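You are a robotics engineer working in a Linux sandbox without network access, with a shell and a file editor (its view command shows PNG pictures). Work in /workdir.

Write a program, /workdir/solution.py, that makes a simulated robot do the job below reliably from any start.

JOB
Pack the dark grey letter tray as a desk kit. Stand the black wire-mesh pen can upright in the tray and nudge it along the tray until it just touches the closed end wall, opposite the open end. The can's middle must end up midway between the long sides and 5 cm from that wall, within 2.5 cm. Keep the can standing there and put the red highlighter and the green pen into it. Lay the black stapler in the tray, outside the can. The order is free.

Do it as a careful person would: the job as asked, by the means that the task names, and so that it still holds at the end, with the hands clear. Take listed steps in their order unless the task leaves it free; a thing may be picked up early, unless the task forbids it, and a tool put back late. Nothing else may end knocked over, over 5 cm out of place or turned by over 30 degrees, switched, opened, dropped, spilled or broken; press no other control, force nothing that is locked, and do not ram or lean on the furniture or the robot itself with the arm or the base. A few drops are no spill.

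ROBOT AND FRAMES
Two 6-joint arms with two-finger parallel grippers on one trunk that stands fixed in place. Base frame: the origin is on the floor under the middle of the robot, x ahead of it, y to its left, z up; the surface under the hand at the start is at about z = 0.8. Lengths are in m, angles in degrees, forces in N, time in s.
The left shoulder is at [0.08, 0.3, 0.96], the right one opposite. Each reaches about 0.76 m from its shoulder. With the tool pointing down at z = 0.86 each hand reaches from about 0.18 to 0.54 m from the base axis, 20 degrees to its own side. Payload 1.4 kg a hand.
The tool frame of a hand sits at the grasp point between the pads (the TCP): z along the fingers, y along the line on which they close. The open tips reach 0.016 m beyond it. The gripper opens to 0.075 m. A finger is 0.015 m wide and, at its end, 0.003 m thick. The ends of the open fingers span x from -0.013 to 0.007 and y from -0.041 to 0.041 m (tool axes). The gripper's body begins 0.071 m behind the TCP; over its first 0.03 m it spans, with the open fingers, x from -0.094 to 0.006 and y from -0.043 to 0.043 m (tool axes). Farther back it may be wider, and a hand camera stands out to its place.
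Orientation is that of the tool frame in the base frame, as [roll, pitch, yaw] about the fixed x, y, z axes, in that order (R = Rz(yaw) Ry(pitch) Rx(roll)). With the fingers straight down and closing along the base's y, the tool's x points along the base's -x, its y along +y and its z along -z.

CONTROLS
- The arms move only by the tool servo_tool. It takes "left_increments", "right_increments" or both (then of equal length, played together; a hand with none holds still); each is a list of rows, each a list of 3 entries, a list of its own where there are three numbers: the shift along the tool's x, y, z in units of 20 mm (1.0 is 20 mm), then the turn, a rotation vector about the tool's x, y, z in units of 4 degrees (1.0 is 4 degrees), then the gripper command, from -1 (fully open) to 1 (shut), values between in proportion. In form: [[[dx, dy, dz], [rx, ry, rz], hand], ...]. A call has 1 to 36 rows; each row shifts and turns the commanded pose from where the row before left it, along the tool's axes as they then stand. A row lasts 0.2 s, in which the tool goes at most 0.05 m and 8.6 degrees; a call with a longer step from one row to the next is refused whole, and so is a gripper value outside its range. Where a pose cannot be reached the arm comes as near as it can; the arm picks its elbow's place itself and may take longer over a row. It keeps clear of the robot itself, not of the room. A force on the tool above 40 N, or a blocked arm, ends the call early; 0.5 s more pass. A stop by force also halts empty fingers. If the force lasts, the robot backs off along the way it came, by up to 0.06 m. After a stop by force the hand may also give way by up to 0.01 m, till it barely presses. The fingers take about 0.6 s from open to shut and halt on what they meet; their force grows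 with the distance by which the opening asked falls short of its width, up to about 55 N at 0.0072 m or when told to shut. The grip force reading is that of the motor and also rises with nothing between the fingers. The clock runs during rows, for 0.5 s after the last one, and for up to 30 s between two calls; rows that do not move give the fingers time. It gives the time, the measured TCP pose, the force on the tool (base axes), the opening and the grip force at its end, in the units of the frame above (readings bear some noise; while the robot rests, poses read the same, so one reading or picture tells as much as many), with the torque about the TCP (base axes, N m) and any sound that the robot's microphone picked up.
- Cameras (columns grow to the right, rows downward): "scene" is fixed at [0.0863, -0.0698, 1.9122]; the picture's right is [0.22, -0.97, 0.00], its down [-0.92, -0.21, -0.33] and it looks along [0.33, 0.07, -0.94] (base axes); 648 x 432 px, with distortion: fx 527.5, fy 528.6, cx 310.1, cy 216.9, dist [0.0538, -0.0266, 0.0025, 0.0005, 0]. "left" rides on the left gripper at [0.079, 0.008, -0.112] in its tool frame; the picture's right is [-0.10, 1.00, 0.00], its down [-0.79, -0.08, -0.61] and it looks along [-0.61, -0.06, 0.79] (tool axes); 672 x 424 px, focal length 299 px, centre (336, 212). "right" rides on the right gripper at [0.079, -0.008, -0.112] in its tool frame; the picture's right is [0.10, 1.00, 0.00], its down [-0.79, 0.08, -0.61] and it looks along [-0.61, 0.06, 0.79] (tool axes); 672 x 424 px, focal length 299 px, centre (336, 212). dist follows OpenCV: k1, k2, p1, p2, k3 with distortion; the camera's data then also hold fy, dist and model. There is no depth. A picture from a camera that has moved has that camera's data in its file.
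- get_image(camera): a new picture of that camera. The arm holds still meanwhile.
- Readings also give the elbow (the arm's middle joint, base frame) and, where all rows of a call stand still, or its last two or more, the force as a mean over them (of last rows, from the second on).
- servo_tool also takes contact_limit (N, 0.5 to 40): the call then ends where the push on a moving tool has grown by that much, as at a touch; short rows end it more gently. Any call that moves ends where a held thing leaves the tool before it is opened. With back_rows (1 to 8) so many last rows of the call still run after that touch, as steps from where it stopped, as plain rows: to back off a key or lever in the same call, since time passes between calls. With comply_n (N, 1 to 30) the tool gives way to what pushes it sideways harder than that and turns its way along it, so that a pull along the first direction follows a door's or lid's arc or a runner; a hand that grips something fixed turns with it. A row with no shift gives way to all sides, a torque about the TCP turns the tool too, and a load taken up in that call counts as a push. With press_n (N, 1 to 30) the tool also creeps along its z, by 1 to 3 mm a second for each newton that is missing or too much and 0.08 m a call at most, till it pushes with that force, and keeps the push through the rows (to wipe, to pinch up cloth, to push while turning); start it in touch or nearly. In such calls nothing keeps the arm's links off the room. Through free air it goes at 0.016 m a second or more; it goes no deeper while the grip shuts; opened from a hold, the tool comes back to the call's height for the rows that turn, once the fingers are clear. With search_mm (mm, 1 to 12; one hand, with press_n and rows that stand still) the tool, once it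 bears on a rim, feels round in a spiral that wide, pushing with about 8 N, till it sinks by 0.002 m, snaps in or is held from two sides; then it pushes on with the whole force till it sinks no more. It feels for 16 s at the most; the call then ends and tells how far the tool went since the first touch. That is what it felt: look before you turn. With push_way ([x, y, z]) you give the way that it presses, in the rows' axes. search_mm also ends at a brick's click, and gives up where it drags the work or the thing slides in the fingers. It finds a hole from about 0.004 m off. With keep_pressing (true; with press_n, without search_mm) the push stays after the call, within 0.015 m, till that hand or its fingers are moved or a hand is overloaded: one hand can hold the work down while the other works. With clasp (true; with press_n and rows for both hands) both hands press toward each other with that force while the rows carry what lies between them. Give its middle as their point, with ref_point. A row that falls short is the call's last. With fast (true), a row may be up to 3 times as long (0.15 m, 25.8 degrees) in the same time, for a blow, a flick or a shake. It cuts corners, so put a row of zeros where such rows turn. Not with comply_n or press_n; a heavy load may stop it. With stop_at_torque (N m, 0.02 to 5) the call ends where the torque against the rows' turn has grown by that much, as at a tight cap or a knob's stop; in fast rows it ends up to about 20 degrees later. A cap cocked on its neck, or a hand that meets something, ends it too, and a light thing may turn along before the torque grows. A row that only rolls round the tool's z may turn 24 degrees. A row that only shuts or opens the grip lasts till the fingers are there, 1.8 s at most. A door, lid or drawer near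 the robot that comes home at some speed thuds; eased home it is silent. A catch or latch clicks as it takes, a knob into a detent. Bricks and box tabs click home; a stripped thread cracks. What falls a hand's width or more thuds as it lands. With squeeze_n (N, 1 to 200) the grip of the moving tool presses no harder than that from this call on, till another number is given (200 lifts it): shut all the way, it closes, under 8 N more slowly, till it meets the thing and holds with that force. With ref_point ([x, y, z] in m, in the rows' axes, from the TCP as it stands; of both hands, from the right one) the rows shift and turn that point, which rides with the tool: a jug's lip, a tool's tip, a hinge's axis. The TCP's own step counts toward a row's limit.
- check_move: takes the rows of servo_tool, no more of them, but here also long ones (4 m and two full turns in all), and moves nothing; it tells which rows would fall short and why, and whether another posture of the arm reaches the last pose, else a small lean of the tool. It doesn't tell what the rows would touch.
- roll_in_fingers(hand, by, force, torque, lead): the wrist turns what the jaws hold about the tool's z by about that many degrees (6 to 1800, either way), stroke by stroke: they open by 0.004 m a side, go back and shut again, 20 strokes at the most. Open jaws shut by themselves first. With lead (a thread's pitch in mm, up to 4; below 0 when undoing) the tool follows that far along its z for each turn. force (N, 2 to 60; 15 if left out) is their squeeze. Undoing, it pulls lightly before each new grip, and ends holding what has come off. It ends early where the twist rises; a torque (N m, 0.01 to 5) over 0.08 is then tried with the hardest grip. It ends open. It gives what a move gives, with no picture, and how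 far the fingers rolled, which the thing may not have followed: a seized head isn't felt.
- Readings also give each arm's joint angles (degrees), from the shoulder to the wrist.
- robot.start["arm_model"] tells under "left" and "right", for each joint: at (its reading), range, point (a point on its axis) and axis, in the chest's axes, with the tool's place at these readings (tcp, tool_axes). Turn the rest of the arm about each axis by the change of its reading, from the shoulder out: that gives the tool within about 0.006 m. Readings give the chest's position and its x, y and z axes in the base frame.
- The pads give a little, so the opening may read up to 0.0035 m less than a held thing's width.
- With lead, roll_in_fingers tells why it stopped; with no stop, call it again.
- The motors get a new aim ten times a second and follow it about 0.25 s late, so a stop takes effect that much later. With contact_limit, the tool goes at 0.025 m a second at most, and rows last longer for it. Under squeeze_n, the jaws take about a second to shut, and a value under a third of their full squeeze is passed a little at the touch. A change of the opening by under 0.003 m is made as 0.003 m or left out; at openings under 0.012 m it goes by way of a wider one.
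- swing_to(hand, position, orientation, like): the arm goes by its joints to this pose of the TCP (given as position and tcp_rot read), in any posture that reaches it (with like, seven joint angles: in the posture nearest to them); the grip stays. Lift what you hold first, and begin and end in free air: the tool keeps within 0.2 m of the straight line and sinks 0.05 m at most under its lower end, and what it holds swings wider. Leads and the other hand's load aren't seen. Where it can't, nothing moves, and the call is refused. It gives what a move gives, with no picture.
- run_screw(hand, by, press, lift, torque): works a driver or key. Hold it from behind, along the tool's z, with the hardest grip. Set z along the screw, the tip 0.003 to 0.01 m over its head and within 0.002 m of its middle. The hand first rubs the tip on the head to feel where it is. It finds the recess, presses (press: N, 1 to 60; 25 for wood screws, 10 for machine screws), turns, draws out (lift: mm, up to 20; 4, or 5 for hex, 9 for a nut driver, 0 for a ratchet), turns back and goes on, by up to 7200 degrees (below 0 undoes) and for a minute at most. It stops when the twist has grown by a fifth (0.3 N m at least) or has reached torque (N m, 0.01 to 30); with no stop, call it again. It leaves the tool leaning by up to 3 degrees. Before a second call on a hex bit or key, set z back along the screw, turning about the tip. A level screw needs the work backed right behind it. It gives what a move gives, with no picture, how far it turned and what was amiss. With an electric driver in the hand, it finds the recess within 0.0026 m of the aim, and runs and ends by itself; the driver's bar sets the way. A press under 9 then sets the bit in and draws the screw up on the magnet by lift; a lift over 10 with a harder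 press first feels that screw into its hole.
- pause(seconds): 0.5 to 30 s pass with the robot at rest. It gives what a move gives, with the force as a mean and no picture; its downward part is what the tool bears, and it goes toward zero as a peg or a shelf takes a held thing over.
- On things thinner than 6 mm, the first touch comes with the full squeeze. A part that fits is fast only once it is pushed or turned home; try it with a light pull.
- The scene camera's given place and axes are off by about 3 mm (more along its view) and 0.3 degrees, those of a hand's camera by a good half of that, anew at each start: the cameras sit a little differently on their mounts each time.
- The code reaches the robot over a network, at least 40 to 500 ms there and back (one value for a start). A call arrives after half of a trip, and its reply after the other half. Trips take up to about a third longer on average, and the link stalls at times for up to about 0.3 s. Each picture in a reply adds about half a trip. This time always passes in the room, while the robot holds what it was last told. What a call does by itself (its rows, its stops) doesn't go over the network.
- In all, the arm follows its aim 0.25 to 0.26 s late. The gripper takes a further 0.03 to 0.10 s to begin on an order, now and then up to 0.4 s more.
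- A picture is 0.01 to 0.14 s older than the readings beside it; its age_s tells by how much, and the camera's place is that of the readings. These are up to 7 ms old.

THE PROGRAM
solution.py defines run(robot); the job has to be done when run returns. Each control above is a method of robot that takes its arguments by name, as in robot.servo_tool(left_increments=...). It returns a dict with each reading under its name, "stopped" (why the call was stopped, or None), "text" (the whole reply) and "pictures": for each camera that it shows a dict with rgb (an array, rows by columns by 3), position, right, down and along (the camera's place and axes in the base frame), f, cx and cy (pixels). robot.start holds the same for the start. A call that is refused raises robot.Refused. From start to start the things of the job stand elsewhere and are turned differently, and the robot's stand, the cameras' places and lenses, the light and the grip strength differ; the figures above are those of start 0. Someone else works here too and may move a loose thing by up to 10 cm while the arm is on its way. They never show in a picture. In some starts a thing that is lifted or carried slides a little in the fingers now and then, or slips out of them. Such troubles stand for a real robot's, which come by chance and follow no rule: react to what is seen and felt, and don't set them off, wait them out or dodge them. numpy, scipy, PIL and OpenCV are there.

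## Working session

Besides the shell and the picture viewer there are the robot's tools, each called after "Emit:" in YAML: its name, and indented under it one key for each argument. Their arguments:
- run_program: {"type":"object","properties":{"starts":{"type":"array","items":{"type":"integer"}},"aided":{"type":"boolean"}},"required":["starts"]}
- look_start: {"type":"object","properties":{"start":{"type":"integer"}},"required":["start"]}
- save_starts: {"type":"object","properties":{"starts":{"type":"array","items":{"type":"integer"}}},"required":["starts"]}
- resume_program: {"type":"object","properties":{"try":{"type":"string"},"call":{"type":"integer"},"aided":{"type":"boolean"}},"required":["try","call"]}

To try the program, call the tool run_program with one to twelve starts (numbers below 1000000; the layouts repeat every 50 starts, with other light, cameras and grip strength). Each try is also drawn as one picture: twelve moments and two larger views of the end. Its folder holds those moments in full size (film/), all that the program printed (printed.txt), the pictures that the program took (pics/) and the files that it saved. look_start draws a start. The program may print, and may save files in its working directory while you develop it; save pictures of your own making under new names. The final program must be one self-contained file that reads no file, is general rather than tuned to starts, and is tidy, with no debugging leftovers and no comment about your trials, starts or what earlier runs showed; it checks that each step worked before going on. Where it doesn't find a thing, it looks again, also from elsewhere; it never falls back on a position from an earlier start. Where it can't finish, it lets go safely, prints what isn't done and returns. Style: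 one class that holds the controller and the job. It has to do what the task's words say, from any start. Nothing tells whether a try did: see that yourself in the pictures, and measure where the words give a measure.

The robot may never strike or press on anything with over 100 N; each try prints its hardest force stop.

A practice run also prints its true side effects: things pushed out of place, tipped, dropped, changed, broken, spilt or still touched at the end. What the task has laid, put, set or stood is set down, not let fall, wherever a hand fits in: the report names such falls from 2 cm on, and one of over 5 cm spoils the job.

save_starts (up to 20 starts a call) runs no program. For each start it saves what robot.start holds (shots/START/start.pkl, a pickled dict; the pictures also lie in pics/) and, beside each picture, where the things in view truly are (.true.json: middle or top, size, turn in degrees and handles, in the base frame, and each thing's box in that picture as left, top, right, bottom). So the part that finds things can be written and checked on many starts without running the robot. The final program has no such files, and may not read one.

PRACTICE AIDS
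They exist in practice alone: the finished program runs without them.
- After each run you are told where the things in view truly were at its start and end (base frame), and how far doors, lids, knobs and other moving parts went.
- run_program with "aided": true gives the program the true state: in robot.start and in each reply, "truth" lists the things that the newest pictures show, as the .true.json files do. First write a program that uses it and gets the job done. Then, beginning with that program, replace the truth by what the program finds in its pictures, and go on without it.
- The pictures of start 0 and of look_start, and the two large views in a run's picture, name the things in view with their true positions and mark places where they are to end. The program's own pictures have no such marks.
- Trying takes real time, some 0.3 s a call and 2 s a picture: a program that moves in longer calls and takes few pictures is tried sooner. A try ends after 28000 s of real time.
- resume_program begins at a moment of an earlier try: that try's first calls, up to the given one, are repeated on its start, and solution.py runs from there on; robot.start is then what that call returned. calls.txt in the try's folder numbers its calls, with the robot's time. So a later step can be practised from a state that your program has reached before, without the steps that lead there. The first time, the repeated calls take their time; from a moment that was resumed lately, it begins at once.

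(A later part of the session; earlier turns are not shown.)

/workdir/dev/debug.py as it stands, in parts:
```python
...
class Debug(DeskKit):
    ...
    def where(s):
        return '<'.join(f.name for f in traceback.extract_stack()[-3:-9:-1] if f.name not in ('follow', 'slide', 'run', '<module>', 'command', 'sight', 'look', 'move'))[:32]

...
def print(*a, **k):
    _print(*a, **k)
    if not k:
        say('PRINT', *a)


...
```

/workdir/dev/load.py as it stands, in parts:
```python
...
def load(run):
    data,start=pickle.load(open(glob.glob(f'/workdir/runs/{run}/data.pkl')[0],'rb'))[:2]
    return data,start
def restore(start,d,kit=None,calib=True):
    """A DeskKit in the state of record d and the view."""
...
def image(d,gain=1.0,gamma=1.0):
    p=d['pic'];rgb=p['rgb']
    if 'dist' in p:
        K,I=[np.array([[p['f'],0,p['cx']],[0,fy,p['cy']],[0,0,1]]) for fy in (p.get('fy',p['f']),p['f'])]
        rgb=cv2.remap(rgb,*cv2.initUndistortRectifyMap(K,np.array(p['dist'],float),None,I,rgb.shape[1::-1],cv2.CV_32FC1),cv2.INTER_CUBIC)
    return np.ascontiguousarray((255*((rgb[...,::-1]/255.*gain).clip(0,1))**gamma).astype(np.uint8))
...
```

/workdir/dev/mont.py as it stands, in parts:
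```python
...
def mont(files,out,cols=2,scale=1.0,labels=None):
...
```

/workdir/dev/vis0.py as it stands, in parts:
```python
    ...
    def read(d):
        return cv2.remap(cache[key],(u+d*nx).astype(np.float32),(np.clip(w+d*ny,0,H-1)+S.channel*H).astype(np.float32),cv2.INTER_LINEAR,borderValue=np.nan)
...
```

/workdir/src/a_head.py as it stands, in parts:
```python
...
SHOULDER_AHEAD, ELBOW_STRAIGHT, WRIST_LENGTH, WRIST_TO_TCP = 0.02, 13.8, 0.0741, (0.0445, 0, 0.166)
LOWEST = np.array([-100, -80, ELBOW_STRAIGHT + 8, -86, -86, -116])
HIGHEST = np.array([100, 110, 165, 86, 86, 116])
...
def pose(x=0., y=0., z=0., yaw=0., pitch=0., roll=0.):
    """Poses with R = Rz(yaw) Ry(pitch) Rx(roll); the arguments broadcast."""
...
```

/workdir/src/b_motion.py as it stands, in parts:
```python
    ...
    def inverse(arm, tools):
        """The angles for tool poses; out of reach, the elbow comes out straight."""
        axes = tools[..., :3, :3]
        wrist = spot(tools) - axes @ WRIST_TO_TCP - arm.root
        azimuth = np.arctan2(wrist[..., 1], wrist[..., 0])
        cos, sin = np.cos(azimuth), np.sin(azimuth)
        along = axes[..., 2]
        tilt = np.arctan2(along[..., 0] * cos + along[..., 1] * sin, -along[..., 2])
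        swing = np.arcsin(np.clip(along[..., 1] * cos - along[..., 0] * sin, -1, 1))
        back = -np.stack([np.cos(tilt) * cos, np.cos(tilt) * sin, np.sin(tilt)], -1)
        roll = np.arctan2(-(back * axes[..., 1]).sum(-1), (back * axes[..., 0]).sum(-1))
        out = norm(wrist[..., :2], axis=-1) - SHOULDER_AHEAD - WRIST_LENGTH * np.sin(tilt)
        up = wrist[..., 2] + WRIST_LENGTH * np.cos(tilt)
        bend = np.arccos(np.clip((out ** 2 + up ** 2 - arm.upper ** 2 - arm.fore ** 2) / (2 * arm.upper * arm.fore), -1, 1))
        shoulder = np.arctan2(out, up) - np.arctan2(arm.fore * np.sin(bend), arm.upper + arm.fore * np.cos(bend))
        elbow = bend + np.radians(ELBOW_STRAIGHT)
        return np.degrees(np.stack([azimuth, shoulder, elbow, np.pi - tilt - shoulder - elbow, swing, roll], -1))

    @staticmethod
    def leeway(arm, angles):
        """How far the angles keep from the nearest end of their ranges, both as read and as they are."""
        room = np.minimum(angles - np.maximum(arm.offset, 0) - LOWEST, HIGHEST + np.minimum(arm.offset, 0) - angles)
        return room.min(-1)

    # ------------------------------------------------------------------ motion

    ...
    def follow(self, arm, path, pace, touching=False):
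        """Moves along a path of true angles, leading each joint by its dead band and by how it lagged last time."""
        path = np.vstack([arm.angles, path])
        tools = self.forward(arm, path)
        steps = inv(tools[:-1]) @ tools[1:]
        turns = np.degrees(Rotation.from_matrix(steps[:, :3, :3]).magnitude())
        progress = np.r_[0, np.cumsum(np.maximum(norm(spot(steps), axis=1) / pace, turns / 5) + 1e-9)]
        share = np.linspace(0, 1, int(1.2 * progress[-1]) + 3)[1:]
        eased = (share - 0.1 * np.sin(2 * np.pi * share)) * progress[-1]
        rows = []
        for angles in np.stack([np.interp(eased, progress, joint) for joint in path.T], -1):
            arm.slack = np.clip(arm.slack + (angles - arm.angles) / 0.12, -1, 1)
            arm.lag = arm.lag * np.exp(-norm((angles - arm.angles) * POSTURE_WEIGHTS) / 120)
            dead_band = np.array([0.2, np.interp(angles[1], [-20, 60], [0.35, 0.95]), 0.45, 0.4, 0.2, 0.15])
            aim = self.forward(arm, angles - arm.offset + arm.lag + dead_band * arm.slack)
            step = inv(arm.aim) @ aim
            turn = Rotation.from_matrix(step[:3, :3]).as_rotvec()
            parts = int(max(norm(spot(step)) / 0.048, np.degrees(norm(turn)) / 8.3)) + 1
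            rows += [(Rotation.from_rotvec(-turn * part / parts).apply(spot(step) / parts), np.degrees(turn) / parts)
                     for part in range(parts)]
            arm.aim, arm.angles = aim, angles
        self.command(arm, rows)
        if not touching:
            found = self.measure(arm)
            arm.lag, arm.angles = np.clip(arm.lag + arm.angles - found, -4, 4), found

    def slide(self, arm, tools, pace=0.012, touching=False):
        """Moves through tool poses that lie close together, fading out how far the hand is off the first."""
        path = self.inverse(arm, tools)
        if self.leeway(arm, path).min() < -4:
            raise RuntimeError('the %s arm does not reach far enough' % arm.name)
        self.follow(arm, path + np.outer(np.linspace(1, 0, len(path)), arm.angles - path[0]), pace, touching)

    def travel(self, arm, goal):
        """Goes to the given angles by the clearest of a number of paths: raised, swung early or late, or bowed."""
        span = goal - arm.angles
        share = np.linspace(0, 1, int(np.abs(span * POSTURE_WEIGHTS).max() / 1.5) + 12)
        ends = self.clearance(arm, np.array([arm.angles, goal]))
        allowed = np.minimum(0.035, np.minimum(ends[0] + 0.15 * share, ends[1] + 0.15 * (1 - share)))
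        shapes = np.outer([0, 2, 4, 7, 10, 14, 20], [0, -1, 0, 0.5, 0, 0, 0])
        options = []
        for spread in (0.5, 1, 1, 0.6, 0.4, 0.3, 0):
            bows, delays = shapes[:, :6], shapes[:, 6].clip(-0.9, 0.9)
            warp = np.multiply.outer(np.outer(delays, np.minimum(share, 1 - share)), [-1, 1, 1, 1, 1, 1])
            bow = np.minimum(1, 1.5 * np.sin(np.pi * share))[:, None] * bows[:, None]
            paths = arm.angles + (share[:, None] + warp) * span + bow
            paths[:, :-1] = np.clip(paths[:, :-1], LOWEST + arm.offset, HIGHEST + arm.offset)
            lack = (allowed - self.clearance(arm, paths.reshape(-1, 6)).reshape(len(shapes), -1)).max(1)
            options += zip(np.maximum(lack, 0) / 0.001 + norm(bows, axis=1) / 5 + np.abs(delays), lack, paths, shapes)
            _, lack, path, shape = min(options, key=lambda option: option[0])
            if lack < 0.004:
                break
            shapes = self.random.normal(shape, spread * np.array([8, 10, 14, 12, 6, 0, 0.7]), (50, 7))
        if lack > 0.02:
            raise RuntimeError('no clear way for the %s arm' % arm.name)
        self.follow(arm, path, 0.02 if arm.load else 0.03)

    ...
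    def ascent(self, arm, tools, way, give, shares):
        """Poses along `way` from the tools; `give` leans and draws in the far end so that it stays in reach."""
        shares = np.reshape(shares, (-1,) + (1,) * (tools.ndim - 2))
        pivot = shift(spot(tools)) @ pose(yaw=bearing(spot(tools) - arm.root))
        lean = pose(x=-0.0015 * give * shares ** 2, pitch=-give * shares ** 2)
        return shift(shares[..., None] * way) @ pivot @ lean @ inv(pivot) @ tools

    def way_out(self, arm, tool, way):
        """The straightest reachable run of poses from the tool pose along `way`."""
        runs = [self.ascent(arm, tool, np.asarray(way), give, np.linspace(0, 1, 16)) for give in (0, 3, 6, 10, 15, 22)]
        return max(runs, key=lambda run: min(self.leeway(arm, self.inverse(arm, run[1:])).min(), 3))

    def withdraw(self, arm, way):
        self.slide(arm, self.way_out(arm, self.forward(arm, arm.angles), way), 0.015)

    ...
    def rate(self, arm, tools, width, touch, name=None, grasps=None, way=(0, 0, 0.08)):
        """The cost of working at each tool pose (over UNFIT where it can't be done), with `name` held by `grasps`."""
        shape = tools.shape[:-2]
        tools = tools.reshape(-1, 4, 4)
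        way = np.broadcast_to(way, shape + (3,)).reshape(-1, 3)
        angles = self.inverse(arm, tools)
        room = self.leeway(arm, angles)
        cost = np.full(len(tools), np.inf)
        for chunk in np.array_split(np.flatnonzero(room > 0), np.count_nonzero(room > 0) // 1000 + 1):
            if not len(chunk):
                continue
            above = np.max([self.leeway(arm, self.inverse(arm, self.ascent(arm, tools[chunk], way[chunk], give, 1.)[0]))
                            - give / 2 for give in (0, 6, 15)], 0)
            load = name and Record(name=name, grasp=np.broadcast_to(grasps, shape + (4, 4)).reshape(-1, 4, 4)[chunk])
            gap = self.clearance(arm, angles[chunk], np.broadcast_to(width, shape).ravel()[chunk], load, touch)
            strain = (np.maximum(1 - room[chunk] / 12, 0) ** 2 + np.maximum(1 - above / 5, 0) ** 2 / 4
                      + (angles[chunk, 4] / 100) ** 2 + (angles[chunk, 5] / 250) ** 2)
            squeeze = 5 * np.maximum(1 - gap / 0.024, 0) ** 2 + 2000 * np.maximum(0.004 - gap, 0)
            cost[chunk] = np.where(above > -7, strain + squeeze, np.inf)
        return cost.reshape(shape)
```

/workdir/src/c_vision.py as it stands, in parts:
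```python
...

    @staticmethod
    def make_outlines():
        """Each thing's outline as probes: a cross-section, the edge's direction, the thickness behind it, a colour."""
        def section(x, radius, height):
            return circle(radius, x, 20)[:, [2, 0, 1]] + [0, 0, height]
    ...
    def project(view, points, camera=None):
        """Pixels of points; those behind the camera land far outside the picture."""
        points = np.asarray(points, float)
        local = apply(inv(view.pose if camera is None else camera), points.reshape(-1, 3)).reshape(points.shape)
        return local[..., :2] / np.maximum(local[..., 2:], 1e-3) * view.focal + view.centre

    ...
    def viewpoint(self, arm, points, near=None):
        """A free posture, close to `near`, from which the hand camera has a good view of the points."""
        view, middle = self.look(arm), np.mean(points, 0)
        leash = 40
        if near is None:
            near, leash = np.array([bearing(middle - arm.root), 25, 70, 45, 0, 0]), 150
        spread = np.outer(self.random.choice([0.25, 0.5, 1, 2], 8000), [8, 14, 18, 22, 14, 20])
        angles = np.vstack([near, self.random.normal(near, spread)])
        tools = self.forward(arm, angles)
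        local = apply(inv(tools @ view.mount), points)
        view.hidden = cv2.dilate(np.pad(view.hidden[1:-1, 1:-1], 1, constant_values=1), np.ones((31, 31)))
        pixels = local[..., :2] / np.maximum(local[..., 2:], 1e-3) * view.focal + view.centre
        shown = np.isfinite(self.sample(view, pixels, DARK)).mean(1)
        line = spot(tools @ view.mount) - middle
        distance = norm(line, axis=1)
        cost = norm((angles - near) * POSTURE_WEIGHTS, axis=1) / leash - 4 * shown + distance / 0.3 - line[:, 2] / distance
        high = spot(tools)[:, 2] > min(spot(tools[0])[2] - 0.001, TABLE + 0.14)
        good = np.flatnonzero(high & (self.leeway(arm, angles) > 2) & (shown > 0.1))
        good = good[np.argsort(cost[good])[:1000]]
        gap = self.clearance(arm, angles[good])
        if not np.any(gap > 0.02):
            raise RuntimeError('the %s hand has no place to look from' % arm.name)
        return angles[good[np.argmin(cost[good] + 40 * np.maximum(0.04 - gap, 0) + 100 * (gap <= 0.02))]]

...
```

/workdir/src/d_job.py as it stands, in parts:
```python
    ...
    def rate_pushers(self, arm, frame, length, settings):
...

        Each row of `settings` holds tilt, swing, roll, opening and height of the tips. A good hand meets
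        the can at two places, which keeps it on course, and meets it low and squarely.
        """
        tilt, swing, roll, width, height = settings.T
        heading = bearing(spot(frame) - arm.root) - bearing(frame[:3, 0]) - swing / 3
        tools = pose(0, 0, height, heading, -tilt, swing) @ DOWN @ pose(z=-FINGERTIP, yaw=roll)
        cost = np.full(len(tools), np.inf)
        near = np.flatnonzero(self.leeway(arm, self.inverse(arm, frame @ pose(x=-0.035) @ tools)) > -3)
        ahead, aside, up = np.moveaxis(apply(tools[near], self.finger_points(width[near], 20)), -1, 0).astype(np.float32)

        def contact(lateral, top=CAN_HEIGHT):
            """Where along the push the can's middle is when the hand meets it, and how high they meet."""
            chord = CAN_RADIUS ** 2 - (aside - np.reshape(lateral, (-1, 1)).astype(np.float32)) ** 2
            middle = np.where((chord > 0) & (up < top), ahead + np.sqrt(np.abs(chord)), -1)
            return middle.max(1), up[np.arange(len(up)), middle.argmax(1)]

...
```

View /workdir/v/m.png

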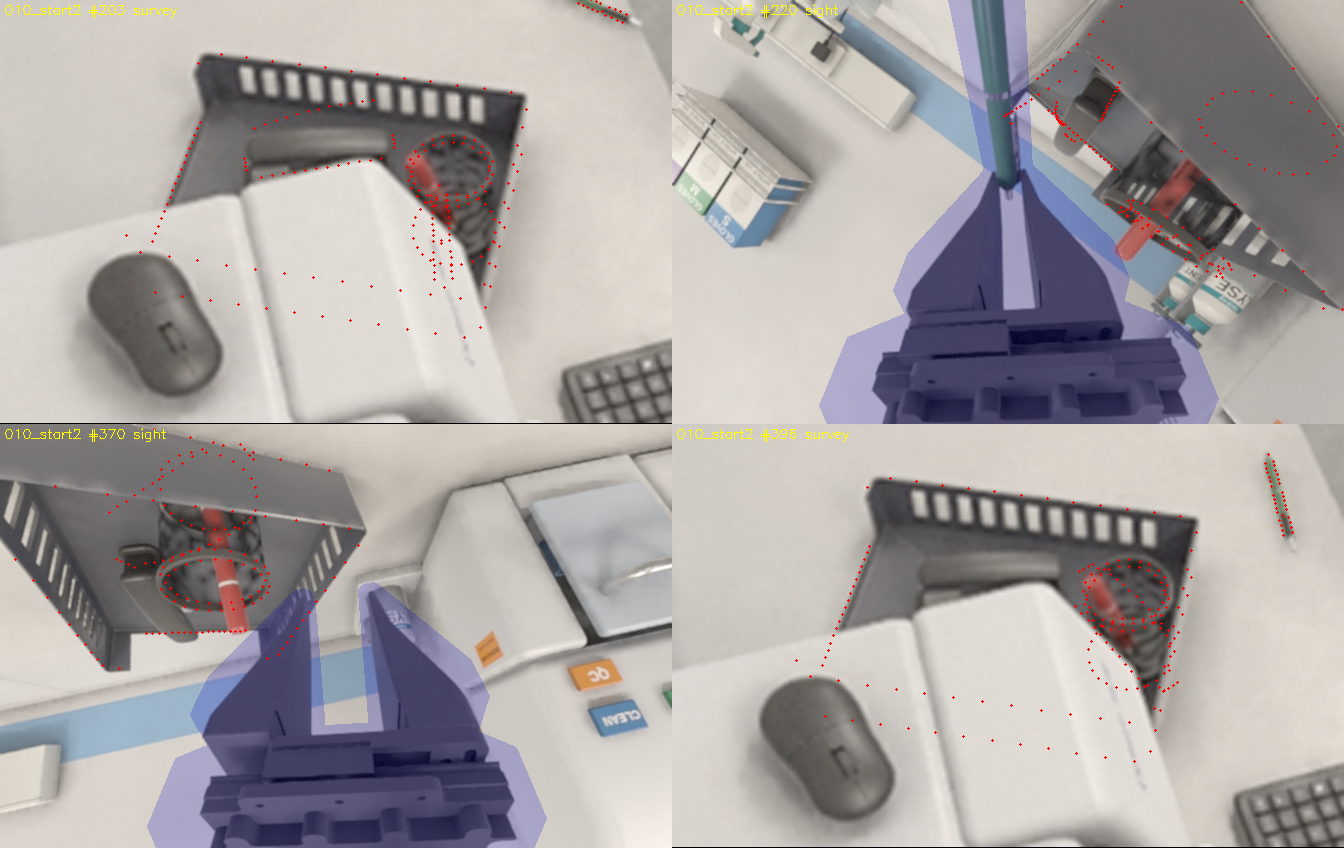

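```bash
cd /workdir && export OMP_NUM_THREADS=1 OPENBLAS_NUM_THREADS=1 && cat > dev/s12.py <<'EOF'
from load import *
data,start,moves=pickle.load(open('/workdir/runs/010_start6/data.pkl','rb'))
for m in moves[-9:]: print(m['call'],m['tag'],'want',m['want'].round(1),'aim',m['aim'].round(1),'got',m['got'].round(1),m['joints'])
d=data[-1];print(d['arms'][0]['offset'])
print(start['arm_model']['left']['range'])
EOF
python3 dev/s12.py; cat dev/mock.py
```

```text
57 travel<approach<pick want [-34.9  55.8  39.9  27.5  -8.3   0.4] aim [-34.7  56.8  40.1  27.1  -8.2   0.3] got [-34.8  56.7  40.7  27.2  -7.5   0.8] [34.8, 56.3, 0.0, 41.5, 26.8, 82.4, -0.8]
59 descend<pick want [-34.9  63.8  30.1  33.1  -8.2   0.4] aim [-34.8  64.1  28.7  33.8  -8.8   0. ] got [-34.8  62.2  31.3  32.   -8.6   0.3] [34.8, 61.7, 0.0, 32.2, 31.6, 81.4, -0.3]
61 descend<pick want [-34.7  65.9  30.2  32.   -8.    0.6] aim [-34.7  67.7  28.4  32.9  -7.8   0.6] got [-34.7  66.8  28.5  32.7  -8.1   0.3] [34.7, 66.2, 0.0, 29.8, 32.0, 81.8, -0.4]
62 descend<pick want [-34.7  66.6  32.6  29.5  -8.    0.6] aim [-34.6  66.   32.7  29.6  -7.7   0.8] got [-34.7  67.3  31.   30.9  -8.1   0.8] [34.7, 66.8, 0.0, 32.1, 30.3, 82.0, -0.7]
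63 descend<pick want [-34.7  66.6  35.3  26.9  -8.    0.6] aim [-34.7  65.   37.   25.6  -7.6   0.4] got [-34.7  66.3  35.6  26.8  -7.9   0.6] [34.7, 66.0, 0.0, 36.2, 26.5, 82.1, -0.6]
64 jaws<pick want [-34.7  66.3  35.6  26.8  -7.9   0.6] aim [-34.7  65.   37.   25.6  -7.6   0.4] got [-34.7  65.9  36.7  25.5  -7.7   0.5] [34.7, 65.6, 0.0, 37.3, 25.3, 82.2, -0.5]
65 withdraw<pick want [-34.7  54.9  40.9  26.8  -8.    0.5] aim [-34.6  53.7  42.2  25.8  -8.    0.2] got [-34.7  55.3  42.5  27.   -7.7   0.2] [34.7, 55.1, 0.0, 43.0, 26.7, 82.3, -0.1]
68 travel<show<approach<put want [-35.   25.6  61.   49.2  56.8  14.7] aim [-35.2  25.9  61.   48.3  56.9  15. ] got [-35.1  26.   60.9  48.4  55.3  14.4] [35.2, 25.8, 0.0, 61.3, 48.3, 145.4, -14.4]
71 travel<approach<put want [-21.3  67.7  13.5  51.7  -7.    2.5] aim [-21.1  67.6  14.6  51.3  -6.7   2.5] got [-21.2  68.7  13.8  52.9  -6.4   2.6] [21.2, 65.3, 0.0, 20.6, 49.4, 83.6, -2.6]
[-0.243 -0.394  0.268 -0.768 -0.304  4.996]
[[-148.0, 173.0], [-88.0, 118.0], [0.0, 0.0], [2.0, 175.0], [-88.0, 88.0], [2.0, 178.0], [-118.0, 118.0]]
import sys,time,pickle;sys.path.insert(0,'dev')
from tab import truth,start
exec(''.join(open('src/'+f).read() for f in('a_head.py','b_motion.py','c_vision.py','d_job.py','e_tail.py')))
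np.set_printoptions(suppress=True,linewidth=200,precision=3)
NAMES={'can':'pen pot','highlighter':'highlighter','pen':'pen','stapler':'stapler'}
def true_things(T):
    out={}
    t=T.get('top letter tray') or T.get('letter tray')
    if t: c=t.get('centre',t.get('top'));out['tray']=pose(c[0],c[1],0.8,t['yaw']+90)
    for n,k in NAMES.items():
        if k in T: c=T[k]['centre'];out[n]=pose(c[0],c[1],T[k]['foot_top_z'][0],T[k]['yaw'])
    return out
class Mock(DeskKit):
    def command(s,arm,rows,**k): s.rows+=len(rows);pass
    def measure(s,arm): return arm.angles.copy() if hasattr(arm,'angles') else DeskKit.measure(s,arm)
    def jaws(s,arm,w,**k): arm.width=w;return 0.006 if s.cur=='can' else SIZES[s.cur][1]
    def check_load(s,arm): pass
    def inspect(s,arm,name): pass
    def calibrate(s,arm): arm.calibrated=True
    def follow(s,arm,path,pace=0.025):
        s.paths.append((arm.name,np.vstack([arm.angles,path]),arm.width));DeskKit.follow(s,arm,path,pace)
def job(i,things=None):
    st=start(i%40);s=Mock(Record(start=st,get_image=lambda camera:st));s.rows=0;s.paths=[];s.things=things or true_things(truth(i));o=f'{i:2d} '
    s.front=min(spot(s.things[n])[0] for n in SIZES)
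    s.map_clutter(s.look())
    t0=time.time()
    for a in s.arms: a.calibrated=True
    try:
        for a in s.arms: s.park(a)
        for n in('can','nudge','stapler','highlighter','pen'):
            s.cur=n
            if n=='nudge':
                s.nudge();p=s.nudge_plan;o+=f'|nudge {p.arm.name[0]} {p.cost:.1f} w{p.width*1e3:.0f} h{p.tool[2,3]*1e3-804:.0f} t{np.degrees(np.arccos(-p.tool[2,2])):.0f} a{bearing(s.things["tray"][:3,:3].T@p.way):.0f} l{p.length*1e3:.0f}'
                s.things['can']=s.things['tray']@pose(CAN_AT_WALL,0,TRAY_FLOOR)
                for a in s.arms: s.park(a)
                continue
            o+='|'+n[:3]
            for k in range(4):
                p=s.plan(n);o+=f' {p.arm.name[0]}{p.cost:.1f}';s.pick(n,p);g=p.arm.load.grasp
                o+=f'({np.degrees(np.arccos(-g[2,2])):.0f})';s.put(p.arm,p.stand)
                if p.stand is None: s.packed.add(n)
                s.park(p.arm)
                if p.stand is None: break
            else: o+=' LOOP'
    except RuntimeError as e: o+=' FAIL '+str(e)
    print(o,f'rows {s.rows} t {time.time()-t0:.0f}',flush=True)
    return s
if __name__=='__main__':
    for i in map(int,sys.argv[1:]): job(i)
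```

```bash
cd /workdir && export OMP_NUM_THREADS=1 OPENBLAS_NUM_THREADS=1 && cat > dev/s13.py <<'EOF'
from load import *
data,start=load('010_start9');ims=[];lab=[]
for d in data:
    if d['call'] in (157,160,185): 
        s,arm,v=restore(start,d);im=image(d,1,0.8);t=d['truth']['pen pot'];print(t)
        c=s.project(v,np.array([t['centre']]))[0].astype(int);r=40 if d['cam']=='scene' else 130
        im=cv2.copyMakeBorder(im,r,r,r,r,0)[max(c[1],0):c[1]+2*r,max(c[0],0):c[0]+2*r]
        if im.size: ims.append(cv2.resize(im,(420,420),interpolation=cv2.INTER_CUBIC));lab.append(str(d['call']))
print([(d['call'],d['cam']) for d in data if 155<d['call']<200])
mont(ims,'v/m.png',3,1.0,lab)
EOF
python3 dev/s13.py | cut -c1-400
```

```text
{'name': 'pen pot', 'centre': [0.447, -0.3, 0.843], 'size': [0.08, 0.08, 0.098], 'yaw': -8.0, 'tilt': 86, 'foot_top_z': [0.79, 0.896]}
{'name': 'pen pot', 'centre': [0.447, -0.3, 0.843], 'size': [0.08, 0.08, 0.098], 'yaw': -8.0, 'tilt': 86, 'foot_top_z': [0.79, 0.896]}
[(157, 'scene'), (160, 'right'), (162, 'scene'), (165, 'left'), (167, 'scene'), (170, 'left'), (172, 'scene'), (176, 'right'), (179, 'scene'), (182, 'left'), (184, 'scene'), (187, 'left'), (189, 'scene'), (192, 'left'), (194, 'scene'), (197, 'right'), (199, 'scene')]
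```

View /workdir/v/m.png

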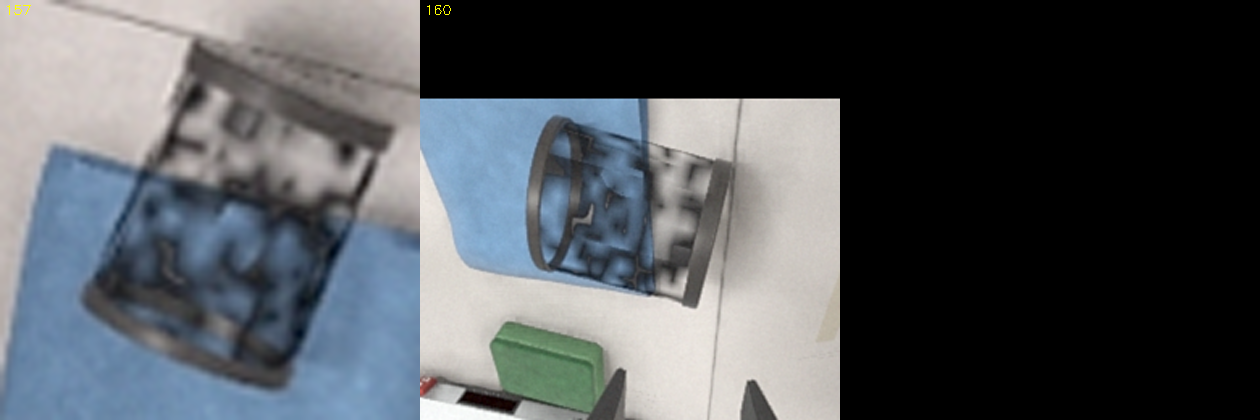

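```bash
cd /workdir && cp -r src src_v2 && cat > dev/p4.py <<'EOF'
import sys; sys.path.insert(0,'dev'); from ed import *
# ---------------------------------------------------------------- motion
rep(H,"LOWEST = np.array([-100, -80, ELBOW_STRAIGHT + 8, -86, -86, -116])","LOWEST = np.array([-100, -80, ELBOW_STRAIGHT, -86, -86, -116])")
cut(H,'        """The angles for tool poses; out of reach','        axes = tools','''        """The angles for tool poses; out of reach, the elbow comes out bent backward."""
''')
cut(H,"        bend = np.arccos(np.clip((out","        return np.degrees(np.stack([azimuth","""        stretch = (out ** 2 + up ** 2 - arm.upper ** 2 - arm.fore ** 2) / (2 * arm.upper * arm.fore)
        bend = np.arccos(stretch.clip(-1, 1))
        shoulder = np.arctan2(out, up) - np.arctan2(arm.fore * np.sin(bend), arm.upper + arm.fore * np.cos(bend))
        elbow = bend + np.radians(ELBOW_STRAIGHT)
        pitch = np.pi - tilt - shoulder - elbow
        elbow = elbow - np.sqrt(2 * np.maximum(stretch - 1, 0))
""")
rep(H,"elbow, np.pi - tilt - shoulder - elbow, swing, roll], -1))","elbow, pitch, swing, roll], -1))")
cut(H,'        """How far the angles keep from the nearest end',"    # ------------------------------------------------------------------ motion" if 0 else None,'''        """How far the angles keep from the ends of their ranges; for the outstretched arm, the mm of reach left."""
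        room = np.minimum(angles - np.maximum(arm.offset, 0) - LOWEST, HIGHEST + np.minimum(arm.offset, 0) - angles)
        bend = np.radians(angles[..., 2] - ELBOW_STRAIGHT)
        room[..., 2] = np.minimum(125 * (arm.upper + arm.fore) * bend * np.abs(bend) - 2.5, HIGHEST[2] - angles[..., 2])
        return room.min(-1)

''') if 'def leeway' in open(H).read() else None
EOF
grep -n "def leeway\|def inverse\|def command" src/*.py
```

```text
src/b_motion.py:38:    def inverse(arm, tools):
src/b_motion.py:57:    def leeway(arm, angles):
src/b_motion.py:64:    def command(self, arm, rows, **options):
```

```bash
cd /workdir && cat > dev/p4.py <<'EOF'
import sys; sys.path.insert(0,'dev'); from ed import *
rep(H,"LOWEST = np.array([-100, -80, ELBOW_STRAIGHT + 8, -86, -86, -116])","LOWEST = np.array([-100, -80, ELBOW_STRAIGHT, -86, -86, -116])")
cut(M,"    @staticmethod\n    def inverse","        axes = tools",'''    @staticmethod
    def solve(arm, tools):
        """The angles for tool poses, and the leeway: the degrees left to a joint's end or the mm left to full stretch."""
''')
cut(M,"        return np.degrees(np.stack([azimuth, shoulder, elbow","    # ------------------------------------------------------------------ motion",'''        angles = np.degrees(np.stack([azimuth, shoulder, elbow, np.pi - tilt - shoulder - elbow, swing, roll], -1))
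        room = np.minimum(angles - np.maximum(arm.offset, 0) - LOWEST, HIGHEST + np.minimum(arm.offset, 0) - angles)
        return angles, np.minimum(room.min(-1), 1000 * (arm.upper + arm.fore - np.hypot(out, up)) - 2.5)

    def inverse(self, arm, tools):
        return self.solve(arm, tools)[0]

    def leeway(self, arm, tools):
        return self.solve(arm, tools)[1]

''')
rep(M,"        path = np.vstack([arm.angles, path])\n","        path = np.vstack([arm.angles, np.clip(path, LOWEST + arm.offset, HIGHEST + arm.offset)])\n")
rep(M,"""        if self.leeway(arm, path).min() < -4:
            raise RuntimeError('the %s arm does not reach far enough' % arm.name)
""","")
rep(M,"            paths = arm.angles + (share[:, None] + warp) * span + bow\n            paths[:, :-1] = np.clip(paths[:, :-1], LOWEST + arm.offset, HIGHEST + arm.offset)\n",
 "            paths = np.clip(arm.angles + (share[:, None] + warp) * span + bow, LOWEST + arm.offset, HIGHEST + arm.offset)\n")
cut(M,"        runs = [self.ascent(","    def withdraw",'''        runs = [self.ascent(arm, tool, np.asarray(way), give, np.linspace(0, 1, 16)) for give in (0, 3, 6, 10, 15, 22, 30)]
        return max(runs, key=lambda run: np.minimum(self.leeway(arm, run), 3).sum())

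''')
rep(M,"        angles = self.inverse(arm, tools)\n        room = self.leeway(arm, angles)\n","        angles, room = self.solve(arm, tools)\n")
rep(M,"""self.leeway(arm, self.inverse(arm, self.ascent(arm, tools[chunk], way[chunk], give, 1.)[0]))
                            - give / 2 for give in (0, 6, 15)], 0)""","""np.minimum(self.leeway(arm, self.ascent(arm, tools[chunk], way[chunk], give, 1.)[0]), 5)
                            - give / 2 for give in (0, 6, 15)], 0)""")
rep(M,"np.where(above > -7, strain","np.where(above > -10, strain")
rep(V,"(self.leeway(arm, angles) > 2)","(self.leeway(arm, tools) > 2)")
rep(V,"angles = np.vstack([near, self.random.normal(near, spread)])","angles = np.vstack([near, self.random.normal(near, spread)]).clip(LOWEST, HIGHEST)")
rep(J,"self.leeway(arm, self.inverse(arm, frame @ pose(x=-0.035) @ tools)) > -3","self.leeway(arm, frame @ pose(x=-0.035) @ tools) > -8")
EOF
python3 dev/p4.py; cat dev/tab.py | head -20; grep -n "leeway" src/*.py
```

```text
import json,pickle,numpy as np,glob
def truth(i):
    T={}
    for c in ('scene','left','right'):
        for t in json.load(open(f'/workdir/shots/{i}/pics/000_{c}.true.json'))['things']:
            T.setdefault(t['name'],t)
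    return T
def start(i): return pickle.load(open(f'/workdir/shots/{i}/start.pkl','rb'))
if __name__=='__main__':
  names=set()
  for i in range(40):
    T=truth(i); names|=set(T)
    s=start(i)
    o=f'{i:2d} '
    for n in ('top letter tray','pen pot','highlighter','pen','stapler','keyboard','tube rocker'):
        if n in T: t=T[n]; o+=f"{n[:4]} {t['centre'][0]:.3f},{t['centre'][1]:+.3f},{t['yaw']:+4.0f} | "
        else: o+=n[:4]+' ------------------ | '
    p=s['pictures']['scene']
    print(o,np.round(p['position'],2),p['f'],p['rgb'].shape[:2])
  print(names)
src/b_motion.py:39:        """The angles for tool poses, and the leeway: the degrees left to a joint's end or the mm left to full stretch."""
src/b_motion.py:61:    def leeway(self, arm, tools):
src/b_motion.py:150:        return max(runs, key=lambda run: np.minimum(self.leeway(arm, run), 3).sum())
src/b_motion.py:284:            above = np.max([np.minimum(self.leeway(arm, self.ascent(arm, tools[chunk], way[chunk], give, 1.)[0]), 5)
src/c_vision.py:285:        good = np.flatnonzero(high & (self.leeway(arm, tools) > 2) & (shown > 0.1))
src/d_job.py:241:        near = np.flatnonzero(self.leeway(arm, frame @ pose(x=-0.035) @ tools) > -8)
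```

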